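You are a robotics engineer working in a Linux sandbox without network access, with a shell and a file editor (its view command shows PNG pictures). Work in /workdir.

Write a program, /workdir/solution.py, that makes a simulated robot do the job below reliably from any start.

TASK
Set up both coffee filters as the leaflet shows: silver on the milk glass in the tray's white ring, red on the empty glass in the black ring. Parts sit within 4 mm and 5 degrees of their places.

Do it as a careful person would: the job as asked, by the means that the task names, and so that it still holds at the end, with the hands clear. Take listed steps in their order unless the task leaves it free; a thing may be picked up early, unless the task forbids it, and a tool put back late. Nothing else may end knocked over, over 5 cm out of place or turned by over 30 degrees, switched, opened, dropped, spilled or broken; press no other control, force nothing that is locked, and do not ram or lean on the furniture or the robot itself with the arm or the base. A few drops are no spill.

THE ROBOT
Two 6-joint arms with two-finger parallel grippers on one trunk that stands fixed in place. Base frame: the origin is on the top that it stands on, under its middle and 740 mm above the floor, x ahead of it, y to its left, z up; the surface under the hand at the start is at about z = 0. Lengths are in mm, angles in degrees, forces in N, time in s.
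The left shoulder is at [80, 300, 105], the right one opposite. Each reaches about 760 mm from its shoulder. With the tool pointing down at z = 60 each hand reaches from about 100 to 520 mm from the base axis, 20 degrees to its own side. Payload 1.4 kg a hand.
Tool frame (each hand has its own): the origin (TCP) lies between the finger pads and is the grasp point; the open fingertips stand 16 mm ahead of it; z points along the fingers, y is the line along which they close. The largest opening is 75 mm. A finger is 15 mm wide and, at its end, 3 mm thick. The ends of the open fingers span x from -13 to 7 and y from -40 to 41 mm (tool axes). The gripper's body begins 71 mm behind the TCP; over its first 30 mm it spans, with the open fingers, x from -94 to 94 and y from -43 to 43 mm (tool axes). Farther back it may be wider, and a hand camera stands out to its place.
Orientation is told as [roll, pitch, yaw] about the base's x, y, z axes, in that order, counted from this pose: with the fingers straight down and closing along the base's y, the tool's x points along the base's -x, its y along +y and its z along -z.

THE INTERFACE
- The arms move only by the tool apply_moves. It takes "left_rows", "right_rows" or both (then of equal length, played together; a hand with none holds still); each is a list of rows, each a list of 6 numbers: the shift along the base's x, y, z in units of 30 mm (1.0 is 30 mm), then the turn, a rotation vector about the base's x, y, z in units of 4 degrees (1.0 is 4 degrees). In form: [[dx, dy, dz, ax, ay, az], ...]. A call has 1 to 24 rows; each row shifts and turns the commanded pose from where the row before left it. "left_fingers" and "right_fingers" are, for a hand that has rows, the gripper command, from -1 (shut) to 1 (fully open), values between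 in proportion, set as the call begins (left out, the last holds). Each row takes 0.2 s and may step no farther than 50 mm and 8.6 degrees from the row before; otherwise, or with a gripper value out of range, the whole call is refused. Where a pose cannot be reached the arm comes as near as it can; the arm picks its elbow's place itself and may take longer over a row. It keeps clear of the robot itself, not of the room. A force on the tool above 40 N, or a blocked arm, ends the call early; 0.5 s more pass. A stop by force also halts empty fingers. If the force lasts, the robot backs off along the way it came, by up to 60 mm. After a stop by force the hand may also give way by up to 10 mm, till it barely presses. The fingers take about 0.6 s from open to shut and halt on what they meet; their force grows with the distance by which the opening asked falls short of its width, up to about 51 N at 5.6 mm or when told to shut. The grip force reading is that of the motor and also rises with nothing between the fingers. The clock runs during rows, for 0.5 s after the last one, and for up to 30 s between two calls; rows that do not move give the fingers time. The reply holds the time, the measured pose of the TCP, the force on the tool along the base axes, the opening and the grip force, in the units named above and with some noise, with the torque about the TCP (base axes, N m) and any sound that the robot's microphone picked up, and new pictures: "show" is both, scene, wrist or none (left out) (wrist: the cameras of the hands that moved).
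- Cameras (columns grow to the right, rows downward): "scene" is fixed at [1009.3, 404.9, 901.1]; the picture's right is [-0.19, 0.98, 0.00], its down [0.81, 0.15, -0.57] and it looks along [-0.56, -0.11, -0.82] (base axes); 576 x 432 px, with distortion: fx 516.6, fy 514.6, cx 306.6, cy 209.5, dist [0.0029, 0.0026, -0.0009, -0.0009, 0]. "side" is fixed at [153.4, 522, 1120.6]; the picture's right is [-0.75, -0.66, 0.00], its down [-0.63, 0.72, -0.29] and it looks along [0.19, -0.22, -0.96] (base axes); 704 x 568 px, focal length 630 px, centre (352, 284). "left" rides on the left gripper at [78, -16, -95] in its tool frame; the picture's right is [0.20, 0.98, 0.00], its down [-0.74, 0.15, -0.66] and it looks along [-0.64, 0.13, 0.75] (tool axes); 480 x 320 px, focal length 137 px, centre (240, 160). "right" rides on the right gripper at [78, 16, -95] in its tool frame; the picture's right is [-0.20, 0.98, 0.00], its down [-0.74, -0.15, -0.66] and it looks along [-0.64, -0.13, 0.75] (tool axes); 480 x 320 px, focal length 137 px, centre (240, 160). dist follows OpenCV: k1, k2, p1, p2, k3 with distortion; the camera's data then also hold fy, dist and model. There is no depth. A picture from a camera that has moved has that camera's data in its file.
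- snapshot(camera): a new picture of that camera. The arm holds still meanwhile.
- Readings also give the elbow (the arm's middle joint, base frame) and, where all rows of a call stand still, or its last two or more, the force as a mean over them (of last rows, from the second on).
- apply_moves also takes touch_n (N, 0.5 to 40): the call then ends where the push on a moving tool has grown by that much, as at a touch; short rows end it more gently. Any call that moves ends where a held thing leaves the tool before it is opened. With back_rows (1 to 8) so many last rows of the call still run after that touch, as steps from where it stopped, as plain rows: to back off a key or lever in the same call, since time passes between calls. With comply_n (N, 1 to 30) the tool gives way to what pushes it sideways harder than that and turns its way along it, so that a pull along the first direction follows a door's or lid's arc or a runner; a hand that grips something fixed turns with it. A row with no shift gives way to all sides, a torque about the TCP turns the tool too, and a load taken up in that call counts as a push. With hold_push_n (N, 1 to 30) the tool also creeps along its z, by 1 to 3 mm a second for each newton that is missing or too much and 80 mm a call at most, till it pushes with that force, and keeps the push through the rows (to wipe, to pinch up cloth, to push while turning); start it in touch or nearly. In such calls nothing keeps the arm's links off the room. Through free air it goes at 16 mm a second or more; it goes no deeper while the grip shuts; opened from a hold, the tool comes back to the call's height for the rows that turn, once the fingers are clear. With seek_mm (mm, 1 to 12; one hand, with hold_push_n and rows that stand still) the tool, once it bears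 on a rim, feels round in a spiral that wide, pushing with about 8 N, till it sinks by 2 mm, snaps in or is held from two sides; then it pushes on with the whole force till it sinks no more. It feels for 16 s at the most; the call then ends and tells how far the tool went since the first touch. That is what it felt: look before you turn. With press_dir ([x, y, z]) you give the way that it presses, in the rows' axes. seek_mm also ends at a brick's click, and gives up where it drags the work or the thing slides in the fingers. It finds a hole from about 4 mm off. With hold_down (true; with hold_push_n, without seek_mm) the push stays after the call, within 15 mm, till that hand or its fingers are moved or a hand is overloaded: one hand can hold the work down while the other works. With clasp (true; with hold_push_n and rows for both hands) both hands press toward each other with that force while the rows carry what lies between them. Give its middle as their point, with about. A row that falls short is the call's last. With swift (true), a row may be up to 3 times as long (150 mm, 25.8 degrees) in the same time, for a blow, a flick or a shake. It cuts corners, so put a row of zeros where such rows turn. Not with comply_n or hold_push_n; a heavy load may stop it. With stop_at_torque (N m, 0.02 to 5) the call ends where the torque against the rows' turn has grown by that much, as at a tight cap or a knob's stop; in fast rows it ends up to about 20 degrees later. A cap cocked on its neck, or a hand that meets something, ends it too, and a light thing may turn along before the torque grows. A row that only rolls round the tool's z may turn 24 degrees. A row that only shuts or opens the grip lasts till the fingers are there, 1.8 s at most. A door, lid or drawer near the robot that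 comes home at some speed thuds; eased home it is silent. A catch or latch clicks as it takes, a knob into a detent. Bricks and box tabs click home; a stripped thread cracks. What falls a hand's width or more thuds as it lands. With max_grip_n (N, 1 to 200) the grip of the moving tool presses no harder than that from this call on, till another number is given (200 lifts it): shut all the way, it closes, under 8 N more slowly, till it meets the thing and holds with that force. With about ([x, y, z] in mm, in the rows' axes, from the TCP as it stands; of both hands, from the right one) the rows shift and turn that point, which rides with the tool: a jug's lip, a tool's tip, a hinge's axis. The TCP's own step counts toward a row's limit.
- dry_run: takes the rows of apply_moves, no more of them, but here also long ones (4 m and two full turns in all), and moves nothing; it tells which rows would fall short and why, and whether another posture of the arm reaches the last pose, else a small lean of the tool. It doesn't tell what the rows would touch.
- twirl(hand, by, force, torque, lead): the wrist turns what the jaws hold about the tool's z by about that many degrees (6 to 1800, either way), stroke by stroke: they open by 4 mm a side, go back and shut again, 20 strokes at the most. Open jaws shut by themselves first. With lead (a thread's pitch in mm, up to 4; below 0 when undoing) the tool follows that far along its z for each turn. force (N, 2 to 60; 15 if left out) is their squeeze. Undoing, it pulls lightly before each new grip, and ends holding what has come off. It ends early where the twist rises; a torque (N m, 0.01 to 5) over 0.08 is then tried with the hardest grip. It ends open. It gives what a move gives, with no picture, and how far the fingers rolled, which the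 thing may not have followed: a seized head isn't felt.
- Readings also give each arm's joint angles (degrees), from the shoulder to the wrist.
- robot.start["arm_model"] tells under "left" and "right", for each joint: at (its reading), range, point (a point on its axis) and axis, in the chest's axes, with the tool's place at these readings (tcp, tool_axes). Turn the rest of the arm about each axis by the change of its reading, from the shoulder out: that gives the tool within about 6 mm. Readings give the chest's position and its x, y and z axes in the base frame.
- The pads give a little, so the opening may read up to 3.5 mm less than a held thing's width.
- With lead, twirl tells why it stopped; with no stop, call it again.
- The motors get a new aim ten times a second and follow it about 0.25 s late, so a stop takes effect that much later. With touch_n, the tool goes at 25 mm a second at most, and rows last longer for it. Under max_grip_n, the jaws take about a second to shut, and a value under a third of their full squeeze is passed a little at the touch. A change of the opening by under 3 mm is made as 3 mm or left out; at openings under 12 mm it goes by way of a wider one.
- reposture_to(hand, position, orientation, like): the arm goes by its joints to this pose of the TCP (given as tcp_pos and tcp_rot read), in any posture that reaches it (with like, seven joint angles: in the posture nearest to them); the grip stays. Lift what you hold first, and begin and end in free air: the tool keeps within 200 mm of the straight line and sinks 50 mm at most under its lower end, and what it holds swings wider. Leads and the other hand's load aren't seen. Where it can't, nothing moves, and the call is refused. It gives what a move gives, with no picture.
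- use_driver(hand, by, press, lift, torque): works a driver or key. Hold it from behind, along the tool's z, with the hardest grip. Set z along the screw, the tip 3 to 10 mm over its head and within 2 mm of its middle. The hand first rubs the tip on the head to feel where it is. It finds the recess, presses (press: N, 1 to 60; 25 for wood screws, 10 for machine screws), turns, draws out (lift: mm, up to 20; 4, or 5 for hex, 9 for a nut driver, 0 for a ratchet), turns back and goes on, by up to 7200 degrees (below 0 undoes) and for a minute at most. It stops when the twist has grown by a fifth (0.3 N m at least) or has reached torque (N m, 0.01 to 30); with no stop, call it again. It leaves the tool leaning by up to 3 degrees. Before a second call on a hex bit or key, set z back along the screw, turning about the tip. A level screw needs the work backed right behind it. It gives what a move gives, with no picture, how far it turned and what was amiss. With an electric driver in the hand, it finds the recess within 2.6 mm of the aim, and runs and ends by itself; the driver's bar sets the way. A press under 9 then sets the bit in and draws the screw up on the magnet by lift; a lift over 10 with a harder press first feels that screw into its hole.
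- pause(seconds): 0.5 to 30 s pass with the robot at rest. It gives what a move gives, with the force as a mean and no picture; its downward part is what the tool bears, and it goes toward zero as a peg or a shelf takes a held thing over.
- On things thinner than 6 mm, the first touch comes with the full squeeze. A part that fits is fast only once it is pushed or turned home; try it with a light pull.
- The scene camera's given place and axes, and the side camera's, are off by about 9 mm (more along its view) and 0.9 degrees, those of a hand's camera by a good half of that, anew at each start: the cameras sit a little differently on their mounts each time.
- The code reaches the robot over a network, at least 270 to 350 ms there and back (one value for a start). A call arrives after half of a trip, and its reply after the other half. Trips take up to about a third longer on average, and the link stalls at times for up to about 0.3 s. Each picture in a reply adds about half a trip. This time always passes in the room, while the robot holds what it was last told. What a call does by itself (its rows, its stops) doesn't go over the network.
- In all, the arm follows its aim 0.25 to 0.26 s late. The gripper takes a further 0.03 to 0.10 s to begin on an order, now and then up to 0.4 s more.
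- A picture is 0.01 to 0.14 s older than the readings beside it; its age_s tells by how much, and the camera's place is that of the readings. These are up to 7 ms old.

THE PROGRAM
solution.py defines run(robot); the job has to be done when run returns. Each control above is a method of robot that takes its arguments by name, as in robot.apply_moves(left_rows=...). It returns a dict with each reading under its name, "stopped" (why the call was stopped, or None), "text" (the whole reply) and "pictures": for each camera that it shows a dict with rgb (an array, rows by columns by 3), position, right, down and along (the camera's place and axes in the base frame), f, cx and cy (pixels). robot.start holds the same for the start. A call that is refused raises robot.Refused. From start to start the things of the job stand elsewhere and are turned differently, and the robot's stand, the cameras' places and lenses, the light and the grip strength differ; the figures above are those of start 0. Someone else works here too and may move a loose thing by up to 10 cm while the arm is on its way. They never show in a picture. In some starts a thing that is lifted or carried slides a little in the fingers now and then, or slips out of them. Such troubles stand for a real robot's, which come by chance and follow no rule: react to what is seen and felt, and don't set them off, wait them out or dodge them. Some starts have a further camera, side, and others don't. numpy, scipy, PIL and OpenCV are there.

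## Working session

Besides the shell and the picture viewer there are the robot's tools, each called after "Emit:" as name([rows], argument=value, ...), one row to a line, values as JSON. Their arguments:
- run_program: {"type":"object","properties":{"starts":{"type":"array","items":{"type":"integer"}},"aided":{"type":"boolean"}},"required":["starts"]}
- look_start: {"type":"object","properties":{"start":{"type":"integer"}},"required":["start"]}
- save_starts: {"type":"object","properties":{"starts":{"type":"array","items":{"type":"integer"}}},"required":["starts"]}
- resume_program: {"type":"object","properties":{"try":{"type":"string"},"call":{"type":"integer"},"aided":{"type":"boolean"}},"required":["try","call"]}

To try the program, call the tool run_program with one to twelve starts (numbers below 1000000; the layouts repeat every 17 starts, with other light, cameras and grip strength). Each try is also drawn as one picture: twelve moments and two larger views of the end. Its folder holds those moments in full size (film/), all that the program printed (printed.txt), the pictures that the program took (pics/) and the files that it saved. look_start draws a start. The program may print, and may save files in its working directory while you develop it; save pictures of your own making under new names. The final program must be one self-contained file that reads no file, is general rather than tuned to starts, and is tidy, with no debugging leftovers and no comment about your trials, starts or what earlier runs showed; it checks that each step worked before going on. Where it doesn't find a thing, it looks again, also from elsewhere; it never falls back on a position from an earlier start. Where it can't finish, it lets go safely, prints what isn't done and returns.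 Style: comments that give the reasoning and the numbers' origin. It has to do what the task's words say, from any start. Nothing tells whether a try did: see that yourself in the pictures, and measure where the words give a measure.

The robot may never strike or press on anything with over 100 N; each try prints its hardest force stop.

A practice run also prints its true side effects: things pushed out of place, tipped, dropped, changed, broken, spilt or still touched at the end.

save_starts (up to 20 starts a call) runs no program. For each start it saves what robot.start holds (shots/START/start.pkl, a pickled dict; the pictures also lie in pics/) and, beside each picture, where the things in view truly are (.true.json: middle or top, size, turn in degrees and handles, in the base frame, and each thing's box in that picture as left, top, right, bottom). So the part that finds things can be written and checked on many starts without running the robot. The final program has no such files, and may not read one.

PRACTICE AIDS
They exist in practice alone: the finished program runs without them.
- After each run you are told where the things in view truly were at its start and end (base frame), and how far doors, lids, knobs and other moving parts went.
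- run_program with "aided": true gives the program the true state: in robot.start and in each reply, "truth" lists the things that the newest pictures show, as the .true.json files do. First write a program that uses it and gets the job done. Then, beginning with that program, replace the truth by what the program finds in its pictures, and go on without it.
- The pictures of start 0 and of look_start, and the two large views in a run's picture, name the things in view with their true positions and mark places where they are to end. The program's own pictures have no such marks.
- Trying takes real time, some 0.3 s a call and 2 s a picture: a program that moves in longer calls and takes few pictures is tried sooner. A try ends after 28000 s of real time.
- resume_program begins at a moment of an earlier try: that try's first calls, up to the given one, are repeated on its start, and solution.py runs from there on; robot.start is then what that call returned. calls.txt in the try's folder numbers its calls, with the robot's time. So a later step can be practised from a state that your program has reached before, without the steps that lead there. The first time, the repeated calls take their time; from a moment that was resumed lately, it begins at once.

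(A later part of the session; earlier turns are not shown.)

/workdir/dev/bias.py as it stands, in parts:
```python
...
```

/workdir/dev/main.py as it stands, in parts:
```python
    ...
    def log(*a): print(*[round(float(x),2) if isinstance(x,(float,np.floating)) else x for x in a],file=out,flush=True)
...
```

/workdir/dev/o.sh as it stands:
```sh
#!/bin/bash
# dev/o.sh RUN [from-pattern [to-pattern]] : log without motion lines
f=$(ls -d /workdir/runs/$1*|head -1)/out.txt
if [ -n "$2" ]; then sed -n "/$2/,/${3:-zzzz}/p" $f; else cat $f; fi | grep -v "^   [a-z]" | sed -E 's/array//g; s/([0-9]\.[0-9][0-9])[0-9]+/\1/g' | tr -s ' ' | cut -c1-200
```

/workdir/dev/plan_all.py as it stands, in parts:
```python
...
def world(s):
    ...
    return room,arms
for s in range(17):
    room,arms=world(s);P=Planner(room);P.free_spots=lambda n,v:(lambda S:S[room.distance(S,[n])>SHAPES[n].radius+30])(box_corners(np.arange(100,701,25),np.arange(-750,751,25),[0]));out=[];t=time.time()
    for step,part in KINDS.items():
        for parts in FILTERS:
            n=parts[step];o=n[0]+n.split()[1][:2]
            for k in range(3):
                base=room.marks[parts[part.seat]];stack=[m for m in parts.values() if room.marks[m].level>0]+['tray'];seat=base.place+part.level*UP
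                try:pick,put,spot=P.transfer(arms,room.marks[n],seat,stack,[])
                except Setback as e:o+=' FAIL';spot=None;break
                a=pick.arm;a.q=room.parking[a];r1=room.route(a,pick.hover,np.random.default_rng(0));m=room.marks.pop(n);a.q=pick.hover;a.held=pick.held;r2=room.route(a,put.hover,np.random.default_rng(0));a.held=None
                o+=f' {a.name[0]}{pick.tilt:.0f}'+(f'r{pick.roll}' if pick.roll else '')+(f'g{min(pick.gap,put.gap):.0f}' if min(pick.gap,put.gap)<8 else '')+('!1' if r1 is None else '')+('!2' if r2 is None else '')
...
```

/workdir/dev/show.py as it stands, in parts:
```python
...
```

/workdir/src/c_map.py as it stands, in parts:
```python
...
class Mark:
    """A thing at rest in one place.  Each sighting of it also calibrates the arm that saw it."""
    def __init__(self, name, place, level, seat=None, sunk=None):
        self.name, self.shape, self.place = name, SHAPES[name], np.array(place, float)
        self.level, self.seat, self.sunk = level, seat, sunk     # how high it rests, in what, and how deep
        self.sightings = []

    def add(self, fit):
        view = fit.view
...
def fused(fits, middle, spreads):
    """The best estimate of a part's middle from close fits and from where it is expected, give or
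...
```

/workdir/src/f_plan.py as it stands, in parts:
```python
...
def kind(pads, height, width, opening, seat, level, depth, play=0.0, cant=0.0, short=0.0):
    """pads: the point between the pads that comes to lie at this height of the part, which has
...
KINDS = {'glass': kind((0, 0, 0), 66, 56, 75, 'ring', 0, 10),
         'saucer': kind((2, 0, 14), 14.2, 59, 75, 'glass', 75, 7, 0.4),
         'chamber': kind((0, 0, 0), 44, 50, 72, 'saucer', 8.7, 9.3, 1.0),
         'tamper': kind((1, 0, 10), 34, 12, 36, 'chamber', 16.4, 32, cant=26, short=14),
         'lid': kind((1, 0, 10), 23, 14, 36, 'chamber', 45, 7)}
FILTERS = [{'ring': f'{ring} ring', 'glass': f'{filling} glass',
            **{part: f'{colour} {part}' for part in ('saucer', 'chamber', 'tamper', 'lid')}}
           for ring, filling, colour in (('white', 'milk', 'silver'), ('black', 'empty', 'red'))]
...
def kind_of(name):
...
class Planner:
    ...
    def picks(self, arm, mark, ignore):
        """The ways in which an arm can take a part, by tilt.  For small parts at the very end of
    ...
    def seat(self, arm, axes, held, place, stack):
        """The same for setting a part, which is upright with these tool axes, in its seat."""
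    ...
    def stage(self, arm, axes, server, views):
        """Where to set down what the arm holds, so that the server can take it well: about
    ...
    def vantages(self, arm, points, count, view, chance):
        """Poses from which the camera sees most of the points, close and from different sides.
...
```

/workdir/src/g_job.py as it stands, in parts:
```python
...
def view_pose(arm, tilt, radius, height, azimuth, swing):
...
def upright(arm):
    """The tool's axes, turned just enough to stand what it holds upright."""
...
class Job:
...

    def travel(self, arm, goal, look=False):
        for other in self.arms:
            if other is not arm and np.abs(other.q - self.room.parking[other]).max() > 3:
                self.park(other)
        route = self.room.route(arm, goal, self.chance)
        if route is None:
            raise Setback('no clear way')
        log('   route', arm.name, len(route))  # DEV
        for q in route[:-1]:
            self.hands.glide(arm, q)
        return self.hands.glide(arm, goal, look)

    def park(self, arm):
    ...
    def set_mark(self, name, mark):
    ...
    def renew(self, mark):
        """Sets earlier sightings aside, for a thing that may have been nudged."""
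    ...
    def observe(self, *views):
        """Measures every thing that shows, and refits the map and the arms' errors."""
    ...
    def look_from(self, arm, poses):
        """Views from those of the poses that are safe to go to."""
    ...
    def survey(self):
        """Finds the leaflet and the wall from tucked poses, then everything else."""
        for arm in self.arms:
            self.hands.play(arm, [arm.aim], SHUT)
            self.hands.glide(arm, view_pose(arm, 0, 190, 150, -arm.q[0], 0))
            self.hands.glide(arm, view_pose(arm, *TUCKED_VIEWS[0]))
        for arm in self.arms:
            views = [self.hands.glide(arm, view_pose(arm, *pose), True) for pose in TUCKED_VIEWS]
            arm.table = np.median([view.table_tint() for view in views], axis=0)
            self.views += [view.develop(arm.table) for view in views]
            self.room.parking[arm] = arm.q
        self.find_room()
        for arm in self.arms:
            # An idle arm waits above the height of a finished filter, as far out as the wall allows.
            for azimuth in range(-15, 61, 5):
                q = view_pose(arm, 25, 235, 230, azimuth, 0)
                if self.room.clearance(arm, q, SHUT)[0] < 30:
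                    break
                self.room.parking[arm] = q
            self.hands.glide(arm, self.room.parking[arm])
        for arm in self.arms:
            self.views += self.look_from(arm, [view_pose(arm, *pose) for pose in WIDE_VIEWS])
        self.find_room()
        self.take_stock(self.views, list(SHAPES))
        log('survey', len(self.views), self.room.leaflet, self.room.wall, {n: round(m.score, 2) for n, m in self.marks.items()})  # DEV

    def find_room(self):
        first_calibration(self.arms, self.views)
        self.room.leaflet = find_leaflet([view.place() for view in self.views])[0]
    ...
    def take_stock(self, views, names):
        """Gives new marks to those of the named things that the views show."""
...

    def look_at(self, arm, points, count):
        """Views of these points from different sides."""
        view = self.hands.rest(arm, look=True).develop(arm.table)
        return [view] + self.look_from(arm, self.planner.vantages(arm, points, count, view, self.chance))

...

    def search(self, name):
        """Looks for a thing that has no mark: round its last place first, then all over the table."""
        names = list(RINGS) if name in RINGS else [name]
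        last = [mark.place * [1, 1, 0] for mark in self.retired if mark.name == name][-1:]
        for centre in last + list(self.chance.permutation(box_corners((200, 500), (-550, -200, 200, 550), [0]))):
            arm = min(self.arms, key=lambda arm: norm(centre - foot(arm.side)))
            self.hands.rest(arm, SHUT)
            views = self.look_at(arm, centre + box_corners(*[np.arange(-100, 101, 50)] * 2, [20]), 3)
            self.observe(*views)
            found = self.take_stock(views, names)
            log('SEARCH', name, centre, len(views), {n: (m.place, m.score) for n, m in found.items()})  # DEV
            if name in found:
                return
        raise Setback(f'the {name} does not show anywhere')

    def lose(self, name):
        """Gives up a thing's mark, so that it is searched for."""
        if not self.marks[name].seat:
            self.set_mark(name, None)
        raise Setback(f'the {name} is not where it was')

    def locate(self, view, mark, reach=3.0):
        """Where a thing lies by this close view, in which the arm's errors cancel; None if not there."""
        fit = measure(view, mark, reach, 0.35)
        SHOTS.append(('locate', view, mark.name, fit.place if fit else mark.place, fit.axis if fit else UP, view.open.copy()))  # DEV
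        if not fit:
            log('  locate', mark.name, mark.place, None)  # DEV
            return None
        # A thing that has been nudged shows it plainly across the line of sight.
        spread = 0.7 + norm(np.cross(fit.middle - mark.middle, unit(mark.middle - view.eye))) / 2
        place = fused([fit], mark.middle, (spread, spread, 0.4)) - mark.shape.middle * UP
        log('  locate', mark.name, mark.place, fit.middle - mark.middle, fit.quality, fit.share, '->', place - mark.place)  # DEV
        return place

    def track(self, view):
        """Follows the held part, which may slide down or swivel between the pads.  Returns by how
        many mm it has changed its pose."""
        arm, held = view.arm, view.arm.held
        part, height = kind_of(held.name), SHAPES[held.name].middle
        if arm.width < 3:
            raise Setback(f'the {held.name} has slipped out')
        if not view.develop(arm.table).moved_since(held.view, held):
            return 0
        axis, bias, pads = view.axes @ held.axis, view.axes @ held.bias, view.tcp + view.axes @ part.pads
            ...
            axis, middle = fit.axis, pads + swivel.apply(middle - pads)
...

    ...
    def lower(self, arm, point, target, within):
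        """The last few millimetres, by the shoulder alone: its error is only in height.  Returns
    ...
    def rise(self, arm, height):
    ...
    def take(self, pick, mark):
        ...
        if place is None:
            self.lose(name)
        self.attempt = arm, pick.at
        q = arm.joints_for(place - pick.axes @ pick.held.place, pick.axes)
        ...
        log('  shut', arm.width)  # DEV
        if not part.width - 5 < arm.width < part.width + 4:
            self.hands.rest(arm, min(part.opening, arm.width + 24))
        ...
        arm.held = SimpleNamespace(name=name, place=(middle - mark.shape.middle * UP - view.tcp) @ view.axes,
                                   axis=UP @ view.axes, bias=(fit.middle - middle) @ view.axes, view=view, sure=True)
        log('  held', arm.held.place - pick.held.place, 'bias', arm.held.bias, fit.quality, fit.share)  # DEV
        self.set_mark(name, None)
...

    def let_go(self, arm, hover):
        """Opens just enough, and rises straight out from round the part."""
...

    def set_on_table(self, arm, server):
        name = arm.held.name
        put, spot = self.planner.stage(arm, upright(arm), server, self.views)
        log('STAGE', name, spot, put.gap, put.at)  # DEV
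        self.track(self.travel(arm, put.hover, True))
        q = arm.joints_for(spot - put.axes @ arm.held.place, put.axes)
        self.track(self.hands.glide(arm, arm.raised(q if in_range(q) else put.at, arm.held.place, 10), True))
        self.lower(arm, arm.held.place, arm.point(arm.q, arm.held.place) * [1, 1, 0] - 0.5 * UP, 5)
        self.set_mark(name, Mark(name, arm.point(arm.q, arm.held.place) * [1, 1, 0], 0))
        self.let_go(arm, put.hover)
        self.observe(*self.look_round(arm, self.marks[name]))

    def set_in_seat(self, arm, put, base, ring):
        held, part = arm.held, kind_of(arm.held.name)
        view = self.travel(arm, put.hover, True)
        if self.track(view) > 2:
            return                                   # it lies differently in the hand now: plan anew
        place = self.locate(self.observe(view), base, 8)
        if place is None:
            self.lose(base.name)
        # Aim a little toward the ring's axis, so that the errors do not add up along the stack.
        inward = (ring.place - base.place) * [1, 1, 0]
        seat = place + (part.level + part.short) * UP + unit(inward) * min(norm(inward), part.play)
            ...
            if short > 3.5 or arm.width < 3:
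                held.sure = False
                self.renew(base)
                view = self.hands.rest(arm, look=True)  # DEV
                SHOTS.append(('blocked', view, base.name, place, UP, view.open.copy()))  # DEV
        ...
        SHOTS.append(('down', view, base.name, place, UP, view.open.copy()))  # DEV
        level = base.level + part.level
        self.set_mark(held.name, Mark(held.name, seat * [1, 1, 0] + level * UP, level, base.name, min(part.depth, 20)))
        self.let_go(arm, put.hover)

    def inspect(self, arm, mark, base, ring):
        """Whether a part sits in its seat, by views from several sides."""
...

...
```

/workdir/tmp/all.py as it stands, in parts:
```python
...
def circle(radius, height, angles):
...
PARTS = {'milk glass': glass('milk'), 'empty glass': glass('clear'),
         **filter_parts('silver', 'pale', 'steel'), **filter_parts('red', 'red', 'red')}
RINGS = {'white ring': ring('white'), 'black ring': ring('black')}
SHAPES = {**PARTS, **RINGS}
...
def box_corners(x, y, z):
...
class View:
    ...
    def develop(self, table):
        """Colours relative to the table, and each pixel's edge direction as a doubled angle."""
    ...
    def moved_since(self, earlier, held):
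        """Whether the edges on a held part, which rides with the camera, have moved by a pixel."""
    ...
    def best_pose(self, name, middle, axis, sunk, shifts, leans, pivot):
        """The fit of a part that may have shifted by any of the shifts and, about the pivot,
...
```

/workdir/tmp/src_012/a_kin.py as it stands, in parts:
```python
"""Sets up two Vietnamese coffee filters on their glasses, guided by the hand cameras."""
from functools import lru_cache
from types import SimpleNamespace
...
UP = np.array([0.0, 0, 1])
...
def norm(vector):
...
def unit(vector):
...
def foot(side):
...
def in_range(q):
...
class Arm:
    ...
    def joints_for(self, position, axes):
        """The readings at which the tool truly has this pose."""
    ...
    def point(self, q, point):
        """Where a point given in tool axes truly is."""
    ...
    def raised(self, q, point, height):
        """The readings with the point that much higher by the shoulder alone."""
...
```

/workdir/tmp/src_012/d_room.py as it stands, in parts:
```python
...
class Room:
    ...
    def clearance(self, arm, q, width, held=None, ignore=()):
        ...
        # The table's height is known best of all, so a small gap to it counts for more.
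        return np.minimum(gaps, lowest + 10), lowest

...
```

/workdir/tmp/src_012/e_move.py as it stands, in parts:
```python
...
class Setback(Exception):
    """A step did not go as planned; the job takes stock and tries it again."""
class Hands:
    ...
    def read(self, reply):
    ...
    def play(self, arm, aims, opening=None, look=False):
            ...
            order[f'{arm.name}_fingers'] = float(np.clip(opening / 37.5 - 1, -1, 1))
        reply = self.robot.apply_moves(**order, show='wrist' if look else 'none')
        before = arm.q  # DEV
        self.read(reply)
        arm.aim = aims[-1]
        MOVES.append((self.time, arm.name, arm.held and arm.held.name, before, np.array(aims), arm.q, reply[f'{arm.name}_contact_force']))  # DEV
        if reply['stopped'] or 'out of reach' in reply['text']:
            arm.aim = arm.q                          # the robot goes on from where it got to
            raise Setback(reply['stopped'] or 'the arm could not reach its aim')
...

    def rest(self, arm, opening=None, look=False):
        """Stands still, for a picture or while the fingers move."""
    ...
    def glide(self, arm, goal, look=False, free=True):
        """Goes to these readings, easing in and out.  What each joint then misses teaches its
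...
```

```bash
cd /workdir
python3 - <<'E'
def sub(f,a,b):
    s=open('src/'+f).read();assert s.count(a)==1,(f,a,s.count(a));open('src/'+f,'w').write(s.replace(a,b))
def between(f,a,b,new):
    s=open('src/'+f).read();i=s.index(a);j=s.index(b,i) if b else len(s);open('src/'+f,'w').write(s[:i]+new+s[j:])
sub('f_plan.py',"kind((1, 0, 10), 23, 14, 36, 'chamber', 45, 7)","kind((1, 0, 10), 25, 14, 36, 'chamber', 45.7, 6.5)")
sub('d_room.py',"np.minimum(gaps, lowest + 10), lowest","np.minimum(gaps, 3 * lowest + 6), lowest")
sub('e_move.py','''        reply = self.robot.apply_moves(**order, show='wrist' if look else 'none')
''','''        try:
            reply = self.robot.apply_moves(**order, show='wrist' if look else 'none')
        except self.robot.Refused as refusal:
            raise Setback(f'a move was refused: {refusal}') from refusal
''')
sub('e_move.py','''            arm.aim = arm.q                          # the''','''            log('STOP', reply['text'][:300].split('time_s')[0], [l for l in reply['text'].split('\\n') if 'reach' in l], arm.q, aims[-1])  # DEV
            arm.aim = arm.q                          # the''')
sub('c_map.py','''        self.sightings = []

    def add''','''        self.sightings, self.amiss = [], False

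    def add''')
sub('g_job.py',"q = view_pose(arm, 25, 235, 230, azimuth, 0)","q = view_pose(arm, 40, 250, 290, azimuth, 0)")
sub('g_job.py','''        self.take_stock(self.views, list(SHAPES))
''','''        found = self.take_stock(self.views, list(SHAPES))
''')
sub('g_job.py',"{n: round(m.score, 2) for n, m in self.marks.items()})  # DEV\n","{n: round(m.score, 2) for n, m in self.marks.items()})  # DEV\n        for name in found.keys() & RINGS.keys():     # their four edges blur together from afar\n            self.renew(found[name])\n")
between('g_job.py','    def travel(self','        route = self','''    def clear_way(self, arm):
        for other in self.arms:
            if other is not arm and np.abs(other.q - self.room.parking[other]).max() > 3:
                self.park(other)

    def travel(self, arm, goal, look=False):
        self.clear_way(arm)
''')
between('g_job.py','    def look_at(self','    def search','''    def look_at(self, arm, points):
        """Views of these points from where the arm is and from three more sides."""
        self.clear_way(arm)
        view = self.hands.rest(arm, look=True).develop(arm.table)
        return [view] + self.look_from(arm, self.planner.vantages(arm, points, 3, view, self.chance))

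    def look_round(self, arm, mark):
        return self.look_at(arm, mark.middle + circle(mark.shape.radius + 8, 0, np.arange(0, 360, 45)))

    def nearest_arm(self, place):
        return min(self.arms, key=lambda arm: norm(place - foot(arm.side)))

''')
sub('g_job.py',"arm = min(self.arms, key=lambda arm: norm(centre - foot(arm.side)))","arm = self.nearest_arm(centre)")
sub('g_job.py',"[20]), 3)","[20]))")
between('g_job.py','    def lose(self','    def locate','''    def lose(self, mark):
        """A thing on the table is then searched for; one in a seat is looked at again."""
        if mark.seat:
            self.renew(mark)
        else:
            self.set_mark(mark.name, None)
        raise Setback(f'the {mark.name} is not where it was')

''')
sub('g_job.py',"            self.lose(name)\n","            self.lose(mark)\n")
sub('g_job.py',"            self.lose(base.name)\n","            held.sure = False\n            self.lose(base)\n")
sub('g_job.py',"if not view.develop(arm.table).moved_since(held.view, held):","if held.askew or not view.develop(arm.table).moved_since(held.view, held):")
sub('g_job.py',"view=view, sure=True)","view=view,\n                                   askew=pick.roll > 0, sure=pick.roll == 0)")
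sub('g_job.py',"        if not part.width - 5 < arm.width < part.width + 4:","        if not part.width - 5 < arm.width < part.width + 4 + pick.roll / 5:")
between('g_job.py','    def set_on_table(self','    def set_in_seat','''    def set_on_table(self, arm, server):
        held = arm.held
        put, spot = self.planner.stage(arm, upright(arm), server, self.views)
        log('STAGE', held.name, spot, put.gap, put.at)  # DEV
        view, known = self.travel(arm, put.hover, True), dict(self.marks)
        if self.track(view) > 5 or self.observe(view) and self.marks != known:
            return                                   # something has changed: plan anew
        q = arm.joints_for(spot - put.axes @ held.place, put.axes)
        self.track(self.hands.glide(arm, arm.raised(q if in_range(q) else put.at, held.place, 12), True))
        # A part that hangs askew touches with its edge first, and rocks upright when let go.
        self.lower(arm, held.place, arm.point(arm.q, held.place) * [1, 1, 0] + (5 if held.askew else -0.5) * UP, 5)
        self.set_mark(held.name, Mark(held.name, arm.point(arm.q, held.place) * [1, 1, 0], 0))
        self.let_go(arm, put.hover)
        self.observe(*self.look_round(arm, self.marks[held.name]))

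    def seated(self, name, base):
        """The mark of a part that is thought to sit in its seat."""
        part = kind_of(name)
        level = base.level + part.level
        return Mark(name, base.place * [1, 1, 0] + level * UP, level, base.name, min(part.depth, 20))

''')
between('g_job.py',"        level = base.level + part.level\n        self.set_mark(held.name","        self.let_go(arm, put.hover)\n\n    def inspect","        self.set_mark(held.name, self.seated(held.name, base))\n")
between('g_job.py','    def inspect(self',None,'''    def inspect(self, mark, base, ring, leeway):
        """Whether a part sits in its seat, within the leeway of the ring's axis, by views from
        several sides.  A part that rests on a rim leans by 7 degrees or more."""
        views = self.look_round(self.nearest_arm(mark.place), mark)
        leans, fits = box_corners(*[np.arange(-12, 13, 4)] * 2, [0]), []
        for view in views:
            across = unit(np.cross(mark.middle - view.eye, UP))
            shifts = box_corners(np.arange(-8, 9), [0], np.arange(-8, 14)) @ np.array([across, across, UP])
            fit = view.best_pose(mark.name, mark.middle, UP, mark.sunk, shifts, leans, mark.middle)
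            SHOTS.append(('inspect', view, mark.name, fit.place, fit.axis, view.open.copy()))  # DEV
            log('  inspect', fit.middle - mark.middle, np.degrees(fit.axis[:2]), fit.quality, fit.share, norm(fit.middle - view.eye))  # DEV
            if fit.quality > 0.45 and fit.share > 0.5 and norm(fit.middle - view.eye) < 260:
                fits.append(fit)
        if not fits:
            self.set_mark(mark.name, None)
            raise Setback(f'the {mark.name} does not show in the {base.name}')
        place = fused(fits, mark.middle, (5, 5, 3)) - mark.shape.middle * UP
        lean = np.degrees(norm(np.median([fit.axis[:2] for fit in fits], axis=0)))
        tamper = mark.name.endswith('tamper')        # only its knob shows, which tells no lean
        sits = place[2] - mark.level < 4 and (tamper or lean < 4.5)
        log('PLACED', mark.name, 'base', (place - base.place)[:2], 'high', place[2] - mark.level, 'lean', lean, len(fits), sits)  # DEV
        if sits:
            mark.place = fused(fits, mark.middle, (5, 5, 0.5)) - mark.shape.middle * UP
            self.renew(base if tamper else mark)
            self.observe(*views)
            mark = self.marks[mark.name]
        else:
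            mark.place, mark.level, mark.sightings = place, place[2], []
        # The tamper and the lid are centred by the chamber, so they cannot be set any better.
        mark.amiss = not sits or kind_of(mark.name).width > 20 and norm((mark.place - ring.place)[:2]) > leeway
        log('RING', (mark.place - ring.place)[:2], 'AMISS' if mark.amiss else '')  # DEV
        return not mark.amiss

    def mount(self, parts, step):
        """Brings one part into its seat.  Each pass does the one thing that the state calls for."""
        name, part, leeway = parts[step], KINDS[step], 2.5
        for _ in range(24):
            self.attempt = None
            holder = next((arm for arm in self.arms if arm.held), None)
            mark, base, ring = (self.marks.get(key) for key in (name, parts[part.seat], parts['ring']))
            stack = ['tray'] + [other.name for other in map(self.marks.get, parts.values()) if other and other.seat]
            try:
                if holder:
                    put = base and holder.held.sure and self.planner.seat(holder, upright(holder), holder.held, base.place + part.level * UP, stack)
                    if put:
                        self.set_in_seat(holder, put, base, ring)
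                    else:
                        self.set_on_table(holder, self.nearest_arm(base.place) if base else holder)
                elif not base or not mark:
                    self.search(name if base else parts[part.seat])
                elif mark.seat and not mark.amiss:
                    if self.inspect(mark, base, ring, leeway):
                        return True
                    leeway += 0.5
                elif not base.sightings and not mark.seat:
                    self.observe(*self.look_round(self.nearest_arm(base.place), base))
                    log('BASE', base.name, base.place, len(base.sightings))  # DEV
                    if not base.sightings:
                        self.lose(base)
                else:
                    pick = self.planner.pick(self.arms, mark, base.place + part.level * UP, stack)
                    log('MOUNT', name, self.hands.time, pick.arm.name, 'tilt', pick.tilt, pick.roll, 'gap', pick.gap, pick.cost, pick.at)  # DEV
                    self.take(pick, mark)
            except Setback as setback:
                print(f'{name}: {setback}')
                log('SETBACK', name, self.hands.time, setback)  # DEV
                self.recover(base)
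        return False

    def recover(self, base=None):
        """Notes where a part has slipped out, and draws the hand back out of what it was doing."""
        for arm in self.arms:
            if arm.held and arm.width < 3:
                name, place, arm.held = arm.held.name, arm.point(arm.q, arm.held.place), None
                log('SLIPPED', name, place)  # DEV
                self.retired.append(Mark(name, place, 0))
                if base and norm((place - base.place)[:2]) < 12:
                    self.set_mark(name, self.seated(name, base))
        if self.attempt:
            self.planner.failures.append(self.attempt)
            with suppress(Setback):
                self.rise(self.attempt[0], 40)

    def stand_down(self):
        """Puts down whatever is still in a hand, and parks both arms."""
        self.attempt = None
        for arm in sorted(self.arms, key=lambda arm: not arm.held):
            for _ in range(5):
                try:
                    if arm.held:
                        self.set_on_table(arm, arm)
                    elif arm in self.room.parking:
                        self.park(arm)
                        break
                except Setback as setback:
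                    print(f'{arm.name} arm: {setback}')
                    self.recover()


def run(robot):
    job = Job(robot)
    job = HOOK(job, 'start')  # DEV
    # The first lid is looked at once more at the end: if it is in place, so is all that bears it.
    todo = [(parts, step) for step in KINDS for parts in FILTERS] + [(FILTERS[0], 'lid')]
    try:
        if not job.views:  # DEV
            job.survey()
        while HOOK(job, todo[0][0][todo[0][1]]) is None: todo.pop(0)  # DEV
        while todo and job.mount(*todo[0]):
            todo.pop(0)
            HOOK(job, todo[0][0][todo[0][1]] if len(todo) > 1 else 'end')  # DEV
    except Setback as setback:
        print(f'The table could not be surveyed: {setback}')
    job.stand_down()
    print('Not in place: ' + ', '.join(dict.fromkeys(parts[step] for parts, step in todo)) if todo else 'Both filters are set up.')
''')
sub('a_kin.py',"from functools import lru_cache","from contextlib import suppress\nfrom functools import lru_cache")
E
python3 - <<'E'
s=open('/workdir/dev/plan_all.py').read()
i=s.index('for s in range(17):')
open('/workdir/dev/plan_all.py','w').write(s[:i]+'''for s in range(17):
    room,arms=world(s);P=Planner(room);out=[]
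    for n in PARTS:
        if n not in room.marks: out.append(n+'?');continue
        m=room.marks[n];r=min(norm(m.place-foot(a.side)) for a in arms);picks=[p for a in arms for p in P.picks(a,m,[n])]
        if not picks: out.append(f'{n} r{r:.0f} NONE');continue
        p=min(picks,key=lambda p:p.cost)
        if p.tilt>=45 or p.gap<8:out.append(f'{n} r{r:.0f} t{p.tilt:.0f} roll{p.roll} gap{p.gap:.0f}')
    print(s,' | '.join(out))
''')
E
python3 dev/plan_all.py
```

```text
0 red tamper r668 t60 roll0 gap9
1 red tamper r747 t68 roll32 gap16
2 silver tamper r746 t68 roll32 gap21
3 
4 milk glass r737 t70 roll0 gap28 | red lid r716 t60 roll16 gap7
5 red chamber r701 t60 roll0 gap27
6 
7 
8 empty glass r656 t50 roll0 gap68
9 
10 red chamber r667 t55 roll0 gap39
11 red lid r651 t45 roll0 gap30
12 
13 
14 
15 red tamper r105 t5 roll0 gap8
16 
```

Emit:
run_program(starts=[1,2,4,0,15], aided=true)

```text
start 1: the program ran to its end; ended at 829 s after 282 calls; force stops 0; side effects: none; picture: runs/013_start1/film.png
truly, at the start (base frame, mm): coffee tray middle [371.0, 283.0, 10.0], turned -142.0 degrees; milk glass middle [366.0, 76.0, 41.0], turned 72.0 degrees; silver filter saucer middle [480.0, 549.0, 9.0], turned -109.0 degrees; silver filter chamber middle [557.0, 413.0, 26.0], turned -88.0 degrees; silver filter tamper middle [140.0, 98.0, 19.0], turned -35.0 degrees; silver filter lid middle [655.0, 495.0, 16.0], turned 26.0 degrees; empty glass middle [623.0, 265.0, 41.0], turned 42.0 degrees; red filter saucer middle [496.0, 139.0, 9.0], turned -136.0 degrees; red filter chamber middle [292.0, -83.0, 26.0], turned 42.0 degrees; red filter tamper middle [806.0, 336.0, 19.0], turned -79.0 degrees; red filter lid middle [131.0, -47.0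, 16.0], turned -16.0 degrees; leaflet middle [552.0, -86.0, 133.0], turned -127.0 degrees
truly, at the end (base frame, mm): coffee tray middle [371.0, 283.0, 10.0], turned -142.0 degrees; milk glass middle [420.0, 322.0, 50.0], turned 113.0 degrees; silver filter saucer middle [420.0, 321.0, 93.0], turned -136.0 degrees; silver filter chamber middle [419.0, 320.0, 119.0], turned -67.0 degrees; silver filter tamper middle [419.0, 321.0, 128.0], turned 9.0 degrees; silver filter lid middle [655.0, 495.0, 16.0], turned 26.0 degrees; empty glass middle [322.0, 245.0, 50.0], turned 44.0 degrees; red filter saucer middle [322.0, 246.0, 93.0], turned -127.0 degrees; red filter chamber middle [321.0, 246.0, 119.0], turned 81.0 degrees; red filter tamper middle [806.0, 336.0, 19.0], turned -79.0 degrees; red filter lid middle [131.0, -47.0, 16.0], turned -16.0 degrees; leaflet middle [552.0, -86.0, 133.0], turned -127.0 degrees
red tamper: no arm can take the red tamper
red tamper: no arm can take the red tamper
red tamper: no arm can take the red tamper
red tamper: no arm can take the red tamper
red tamper: no arm can take the red tamper
red tamper: no arm can take the red tamper
red tamper: no arm can take the red tamper
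red tamper: no arm can take the red tamper
red tamper: no arm can take the red tamper
red tamper: no arm can take the red tamper
red tamper: no arm can take the red tamper
red tamper: no arm can take the red tamper
red tamper: no arm can take the red tamper
red tamper: no arm can take the red tamper
red tamper: no arm can take the red tamper
red tamper: no arm can take the red tamper
red tamper: no arm can take the red tamper
red tamper: no arm can take the red tamper
red tamper: no arm can take the red tamper
red tamper: no arm can take the red tamper
red tamper: no arm can take the red tamper
red tamper: no arm can take the red tamper
red tamper: no arm can take the red tamper
red tamper: no arm can take the red tamper
Not in place: red tamper, silver lid, red lid

start 2: the program ran to its end; ended at 798 s after 277 calls; force stops 0; side effects: none; picture: runs/013_start2/film.png
truly, at the start (base frame, mm): coffee tray middle [357.0, -155.0, 10.0], turned -34.0 degrees; milk glass middle [555.0, -287.0, 41.0], turned -87.0 degrees; silver filter saucer middle [334.0, 124.0, 9.0], turned -110.0 degrees; silver filter chamber middle [418.0, 39.0, 26.0], turned 21.0 degrees; silver filter tamper middle [805.0, -272.0, 19.0], turned 167.0 degrees; silver filter lid middle [135.0, -152.0, 16.0], turned 78.0 degrees; empty glass middle [65.0, 78.0, 41.0], turned -46.0 degrees; red filter saucer middle [403.0, -420.0, 9.0], turned -171.0 degrees; red filter chamber middle [641.0, -420.0, 26.0], turned 131.0 degrees; red filter tamper middle [220.0, 50.0, 19.0], turned 77.0 degrees; red filter lid middle [503.0, -517.0, 16.0], turned -40.0 degrees; leaflet middle [682.0, 18.0, 133.0], turned -47.0 degrees
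truly, at the end (base frame, mm): coffee tray middle [357.0, -155.0, 10.0], turned -34.0 degrees; milk glass middle [305.0, -120.0, 50.0], turned -51.0 degrees; silver filter saucer middle [305.0, -120.0, 93.0], turned -140.0 degrees; silver filter chamber middle [305.0, -120.0, 119.0], turned 24.0 degrees; silver filter tamper middle [805.0, -272.0, 19.0], turned 167.0 degrees; silver filter lid middle [135.0, -152.0, 16.0], turned 78.0 degrees; empty glass middle [407.0, -188.0, 50.0], turned -128.0 degrees; red filter saucer middle [408.0, -188.0, 93.0], turned -133.0 degrees; red filter chamber middle [408.0, -188.0, 119.0], turned 161.0 degrees; red filter tamper middle [220.0, 50.0, 19.0], turned 77.0 degrees; red filter lid middle [503.0, -517.0, 16.0], turned -40.0 degrees
silver tamper: the silver tamper does not show between the fingers
silver tamper: a move was refused: row 1 steps farther than a row can; nothing moved
silver tamper: a move was refused: row 1 steps farther than a row can; nothing moved
silver tamper: a move was refused: row 1 steps farther than a row can; nothing moved
silver tamper: a move was refused: row 1 steps farther than a row can; nothing moved
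silver tamper: a move was refused: row 1 steps farther than a row can; nothing moved
silver tamper: a move was refused: row 1 steps farther than a row can; nothing moved
silver tamper: a move was refused: row 1 steps farther than a row can; nothing moved
silver tamper: a move was refused: row 1 steps farther than a row can; nothing moved
silver tamper: a move was refused: row 1 steps farther than a row can; nothing moved
silver tamper: a move was refused: row 1 steps farther than a row can; nothing moved
silver tamper: a move was refused: row 1 steps farther than a row can; nothing moved
silver tamper: a move was refused: row 1 steps farther than a row can; nothing moved
silver tamper: a move was refused: row 1 steps farther than a row can; nothing moved
silver tamper: a move was refused: row 1 steps farther than a row can; nothing moved
silver tamper: a move was refused: row 1 steps farther than a row can; nothing moved
silver tamper: a move was refused: row 1 steps farther than a row can; nothing moved
silver tamper: a move was refused: row 1 steps farther than a row can; nothing moved
silver tamper: a move was refused: row 1 steps farther than a row can; nothing moved
silver tamper: a move was refused: row 1 steps farther than a row can; nothing moved
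silver tamper: a move was refused: row 1 steps farther than a row can; nothing moved
silver tamper: a move was refused: row 1 steps farther than a row can; nothing moved
silver tamper: a move was refused: row 1 steps farther than a row can; nothing moved
silver tamper: a move was refused: row 1 steps farther than a row can; nothing moved
Not in place: silver tamper, red tamper, silver lid, red lid

start 4: the program ran to its end; ended at 1254 s after 388 calls; force stops 0; side effects: none; picture: runs/013_start4/film.png
truly, at the start (base frame, mm): coffee tray middle [318.0, -281.0, 10.0], turned -160.0 degrees; milk glass middle [730.0, -606.0, 41.0], turned 129.0 degrees; silver filter saucer middle [174.0, 131.0, 9.0], turned 156.0 degrees; silver filter chamber middle [370.0, -54.0, 26.0], turned 135.0 degrees; silver filter tamper middle [443.0, -431.0, 19.0], turned 131.0 degrees; silver filter lid middle [46.0, -114.0, 16.0], turned 98.0 degrees; empty glass middle [233.0, -110.0, 41.0], turned -60.0 degrees; red filter saucer middle [478.0, -576.0, 9.0], turned -37.0 degrees; red filter chamber middle [586.0, -452.0, 26.0], turned 10.0 degrees; red filter tamper middle [302.0, 59.0, 19.0], turned 100.0 degrees; red filter lid middle [773.0, -368.0, 16.0], turned 16.0 degrees; leaflet middle [564.0, 37.0, 133.0], turned -51.0 degrees
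truly, at the end (base frame, mm): coffee tray middle [318.0, -281.0, 10.0], turned -160.0 degrees; milk glass middle [378.0, -260.0, 50.0], turned 180.0 degrees; silver filter saucer middle [378.0, -260.0, 93.0], turned 148.0 degrees; silver filter chamber middle [370.0, -54.0, 26.0], turned 135.0 degrees; silver filter tamper middle [443.0, -431.0, 19.0], turned 131.0 degrees; silver filter lid middle [46.0, -114.0, 16.0], turned 98.0 degrees; empty glass middle [259.0, -302.0, 50.0], turned -108.0 degrees; red filter saucer middle [478.0, -576.0, 9.0], turned -37.0 degrees; red filter chamber middle [586.0, -452.0, 26.0], turned 10.0 degrees; red filter tamper middle [302.0, 59.0, 19.0], turned 100.0 degrees; red filter lid middle [773.0, -368.0, 16.0], turned 16.0 degrees; leaflet middle [564.0, 37.0, 133.0], turned -51.0 degrees
milk glass: the milk glass is not where it was
milk glass: the milk glass does not show between the fingers
milk glass: a move was refused: row 1 steps farther than a row can; nothing moved
silver saucer: the silver saucer has not gone into the milk glass
red saucer: the red saucer is not where it was
red saucer: the red saucer is not where it was
red saucer: the red saucer is not where it was
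red saucer: the red saucer is not where it was
red saucer: the red saucer is not where it was
red saucer: the red saucer is not where it was
red saucer: the red saucer is not where it was
red saucer: the red saucer is not where it was
red saucer: the red saucer is not where it was
red saucer: the red saucer is not where it was
red saucer: the red saucer is not where it was
red saucer: the red saucer is not where it was
Not in place: red saucer, silver chamber, red chamber, silver tamper, red tamper, silver lid, red lid

start 0: the program ran to its end; ended at 1178 s after 418 calls; force stops 0; side effects: coffee silver lid is still touched; picture: runs/013_start0/film.png
truly, at the start (base frame, mm): coffee tray middle [333.0, 409.0, 10.0], turned -166.0 degrees; milk glass middle [381.0, 131.0, 41.0], turned -18.0 degrees; silver filter saucer middle [597.0, 241.0, 9.0], turned 48.0 degrees; silver filter chamber middle [450.0, 263.0, 26.0], turned 176.0 degrees; silver filter tamper middle [235.0, -14.0, 19.0], turned -128.0 degrees; silver filter lid middle [636.0, 494.0, 16.0], turned 109.0 degrees; empty glass middle [637.0, 346.0, 41.0], turned 51.0 degrees; red filter saucer middle [152.0, 100.0, 9.0], turned -60.0 degrees; red filter chamber middle [291.0, 75.0, 26.0], turned 126.0 degrees; red filter tamper middle [722.0, 392.0, 19.0], turned 172.0 degrees; red filter lid middle [401.0, 27.0, 16.0], turned -125.0 degrees; leaflet middle [603.0, 7.0, 133.0], turned -132.0 degrees
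truly, at the end (base frame, mm): coffee tray middle [333.0, 409.0, 10.0], turned -166.0 degrees; milk glass middle [393.0, 425.0, 50.0], turned 43.0 degrees; silver filter saucer middle [393.0, 424.0, 93.0], turned 55.0 degrees; silver filter chamber middle [393.0, 425.0, 119.0], turned -158.0 degrees; silver filter tamper middle [392.0, 425.0, 128.0], turned -25.0 degrees; silver filter lid middle [172.0, 532.0, 281.0], turned 149.0 degrees; empty glass middle [274.0, 395.0, 50.0], turned 98.0 degrees; red filter saucer middle [274.0, 394.0, 93.0], turned 26.0 degrees; red filter chamber middle [273.0, 394.0, 119.0], turned -168.0 degrees; red filter tamper middle [272.0, 394.0, 128.0], turned -172.0 degrees; red filter lid middle [401.0, 27.0, 16.0], turned -125.0 degrees
milk glass: the milk glass is not where it was
silver lid: the silver lid has shifted in the hand
silver lid: there is no room to set the silver lid down
silver lid: there is no room to set the silver lid down
silver lid: there is no room to set the silver lid down
silver lid: there is no room to set the silver lid down
silver lid: there is no room to set the silver lid down
silver lid: there is no room to set the silver lid down
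silver lid: there is no room to set the silver lid down
silver lid: there is no room to set the silver lid down
silver lid: there is no room to set the silver lid down
silver lid: there is no room to set the silver lid down
silver lid: there is no room to set the silver lid down
silver lid: there is no room to set the silver lid down
silver lid: there is no room to set the silver lid down
silver lid: there is no room to set the silver lid down
silver lid: there is no room to set the silver lid down
silver lid: there is no room to set the silver lid down
silver lid: there is no room to set the silver lid down
silver lid: there is no room to set the silver lid down
silver lid: there is no room to set the silver lid down
silver lid: there is no room to set the silver lid down
silver lid: there is no room to set the silver lid down
silver lid: there is no room to set the silver lid down
left arm: there is no room to set the silver lid down
left arm: there is no room to set the silver lid down
left arm: there is no room to set the silver lid down
left arm: there is no room to set the silver lid down
left arm: there is no room to set the silver lid down
Not in place: silver lid, red lid

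start 15: the program ran to its end; ended at 1137 s after 395 calls; force stops 0; side effects: none; picture: runs/013_start15/film.png
truly, at the start (base frame, mm): coffee tray middle [365.0, -348.0, 10.0], turned -141.0 degrees; milk glass middle [566.0, -376.0, 41.0], turned -29.0 degrees; silver filter saucer middle [2.0, -149.0, 9.0], turned -123.0 degrees; silver filter chamber middle [339.0, -156.0, 26.0], turned -72.0 degrees; silver filter tamper middle [585.0, -624.0, 19.0], turned 93.0 degrees; silver filter lid middle [132.0, 33.0, 16.0], turned -129.0 degrees; empty glass middle [226.0, -178.0, 41.0], turned -26.0 degrees; red filter saucer middle [469.0, -476.0, 9.0], turned -71.0 degrees; red filter chamber middle [258.0, -524.0, 26.0], turned -131.0 degrees; red filter tamper middle [165.0, -302.0, 19.0], turned 79.0 degrees; red filter lid middle [647.0, -486.0, 16.0], turned -65.0 degrees; leaflet middle [487.0, -41.0, 133.0], turned -44.0 degrees
truly, at the end (base frame, mm): coffee tray middle [365.0, -348.0, 10.0], turned -141.0 degrees; milk glass middle [414.0, -309.0, 50.0], turned -21.0 degrees; silver filter saucer middle [414.0, -309.0, 93.0], turned 75.0 degrees; silver filter chamber middle [413.0, -308.0, 119.0], turned -101.0 degrees; silver filter tamper middle [412.0, -309.0, 128.0], turned 101.0 degrees; silver filter lid middle [413.0, -308.0, 154.0], turned 151.0 degrees; empty glass middle [317.0, -388.0, 50.0], turned -71.0 degrees; red filter saucer middle [317.0, -387.0, 93.0], turned -64.0 degrees; red filter chamber middle [316.0, -388.0, 119.0], turned -100.0 degrees; red filter tamper middle [316.0, -386.0, 128.0], turned 104.0 degrees; red filter lid middle [316.0, -387.0, 154.0], turned -80.0 degrees; leaflet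 middle [487.0, -41.0, 133.0], turned -44.0 degrees
Both filters are set up.
```

```bash
cd /workdir; echo == 2; sed -n '/CK silver_tamper/,/refused/p' runs/013_start2/out.txt | sed -E 's/array//g; s/([0-9]\.[0-9][0-9])[0-9]+/\1/g' | tr -s ' ' | cut -c1-170; echo == 4; dev/o.sh 013_start4 "CK milk" "PLACED" | grep -v "match\|inspect"; python3 dev/show.py 013_start4 | cut -c1-700;  python3 dev/show.py 013_start2 | tail -c 100
```

```text
== 2
CK silver_tamper call 240
MOUNT silver tamper 745.0 right tilt 67.5 32 gap 21.0 109.25 [-0.62 78.5 22.98 9.69 84.68 27.69]
 route right 1
 glide right 15 miss [ 0.07 0.15 -0.63 -0.04 0.11 0.15] mm [2.06 0.51 2.68]
 glide right 16 miss [ 0.18 0.3 -0.86 0.57 -0.08 -0.05] mm [0.74 2.39 1.21]
 locate silver tamper [ 801.43 -265.93 -0.01] [ 3.46 -1.53 -1.63] 0.88 1.0 -> [ 0.14 -0.68 -0.19]
 glide right 5 miss [ 0.02 4.27 -7.6 4.34 -0.18 0.36] mm [-0. 1.05 -8.29]
 no silver tamper score 0.08 shown 1.0 dist 128.31
 locate silver tamper [ 801.45 -265.94 -0.01] None
SETBACK silver tamper 760.2 the silver tamper does not show between the fingers
 glide right 4 miss [ 0.04 -3.82 2.26 -2.57 -0. 0.06] mm [ 2.38 0.53 39.56]
MOUNT silver tamper 762.9 right tilt 67.5 32 gap 12.25 111.09 [ 4.35 76.35 27.07 8.9 107.72 37.56]
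 route right 2
SETBACK silver tamper 762.9 a move was refused: row 1 steps farther than a row can; nothing moved
== 4
CK milk_glass call 43
BASE white ring [ 376.22 -256.36 9.11] 3
MOUNT milk glass 241.1 right tilt 70 0 gap 28.2 108.92 [-23.37 71.42 31.82 6.27 93.32 -2.87]
 locate milk glass [ 730.28 -601.56 -0.01] None
SETBACK milk glass 257.7 the milk glass is not where it was
SEARCH milk glass [ 730.28 -601.56 -0. ] 4 {'milk glass': (([ 731.77, -603.2 , 0.16]), 0.61)}
MOUNT milk glass 284.5 right tilt 70 0 gap 28.71 108.89 [-23.47 72.58 29.31 7.4 93.31 -2.9 ]
 locate milk glass [ 731.19 -603.51 0.16] [ 2.16 -2.01 0.35] 0.64 1.0 -> [ 0.49 -0.99 0.43]
 no milk glass score 0.12 shown 0.95 dist 125.08
 locate milk glass [ 731.09 -603.58 0.16] None
SETBACK milk glass 295.4 the milk glass does not show between the fingers
MOUNT milk glass 298.4 right tilt 70 0 gap 28.7 112.89 [-23.5 72.41 29.61 7.25 93.31 -2.92]
 locate milk glass [ 731.01 -603.32 0.17] [-1.32 1.16 0.05] 0.62 0.9 -> [-0.23 0.51 -0.15]
 locate milk glass [ 730.56 -602.68 0.18] [0.26 1.15 0.49] 0.62 0.94 -> [0.12 1.21 0.41]
 lowered [ 1.16 -0.99 -1.07]
 shut 56.4
 held [ 4.57 -0.8 1.78] bias [-0.17 -0.11 0.5 ] 0.72 0.72
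SETBACK milk glass 319.0 a move was refused: row 1 steps farther than a row can; nothing moved
STAGE milk glass [ 325. -500. 0.] 44.11 [-48.78 -18.37 158.73 -25.77 63.32 -16.36]
 lowered [-0.02 -0.86 2.09]
MOUNT milk glass 377.6 right tilt 10 0 gap 74.65 1.03 [-36.04 14.24 100.47 55.01 93.73 -2.06]
 locate milk glass [ 324.4 -500.64 0.27] [-0.12 0.51 0.46] 0.8 1.0 -> [ 0.08 0.28 -0. ]
 locate milk glass [ 324.47 -500.71 0.31] [-0.33 0.39 -1.01] 0.67 0.95 -> [-0.8 0.91 -0.2 ]
 lowered [ 1.03 -0.04 -0.06]
 shut 55.2
 held [ 0.22 -0.51 0.02] bias [-0.65 -0.15 0.96] 0.64 0.68
 locate white ring [ 375.56 -256.37 8.7 ] [-0.65 -1.27 3.41] 0.96 0.53 -> [ 0.75 -1.37 0.11]
 lowered [-0.21 0.03 0.03]
 lowered [-0.32 1.17 1.02]
PLACED milk glass base [ 1.61 -0.7 ] high 0.78 lean 0.05 4 True
0:lo-mgl 1:lo-mgl 2:lo-mgl 3:lo-mgl 4:lo-mgl 5:sh-mgl 6:lo-mgl 7:lo-mgl 8:sh-mgl 9:lo-wri 10:en-wri 11:do-wri 12:in-mgl 13:in-mgl 14:in-mgl 15:in-mgl 16:lo-egl 17:lo-egl 18:sh-egl 19:lo-bri 20:en-bri 21:do-bri 22:in-egl 23:in-egl 24:in-egl 25:in-egl 26:lo-ssa 27:lo-ssa 28:sh-ssa 29:lo-mgl 30:en-mgl 31:bl-mgl 32:lo-ssa 33:lo-ssa 34:sh-ssa 35:lo-mgl 36:en-mgl 37:do-mgl 38:in-ssa 39:in-ssa 40:in-ssa 41:in-ssa 42:lo-ssa 43:lo-ssa 44:sh-ssa 45:lo-mgl 46:en-mgl 47:do-mgl 48:in-ssa 49:in-ssa 50:in-ssa 51:in-ssa 52:lo-rsa 53:lo-rsa 54:lo-rsa 55:lo-rsa 56:lo-rsa 57:lo-rsa 58:lo-rsa 59:lo-rsa 60:lo-rsa 61:lo-rsa 62:lo-rsa 63:lo-rsa
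52:sh-rch 53:lo-rsa 54:en-rsa 55:do-rsa 56:in-rch 57:in-rch 58:in-rch 59:in-rch 60:lo-sta 61:lo-sta
```

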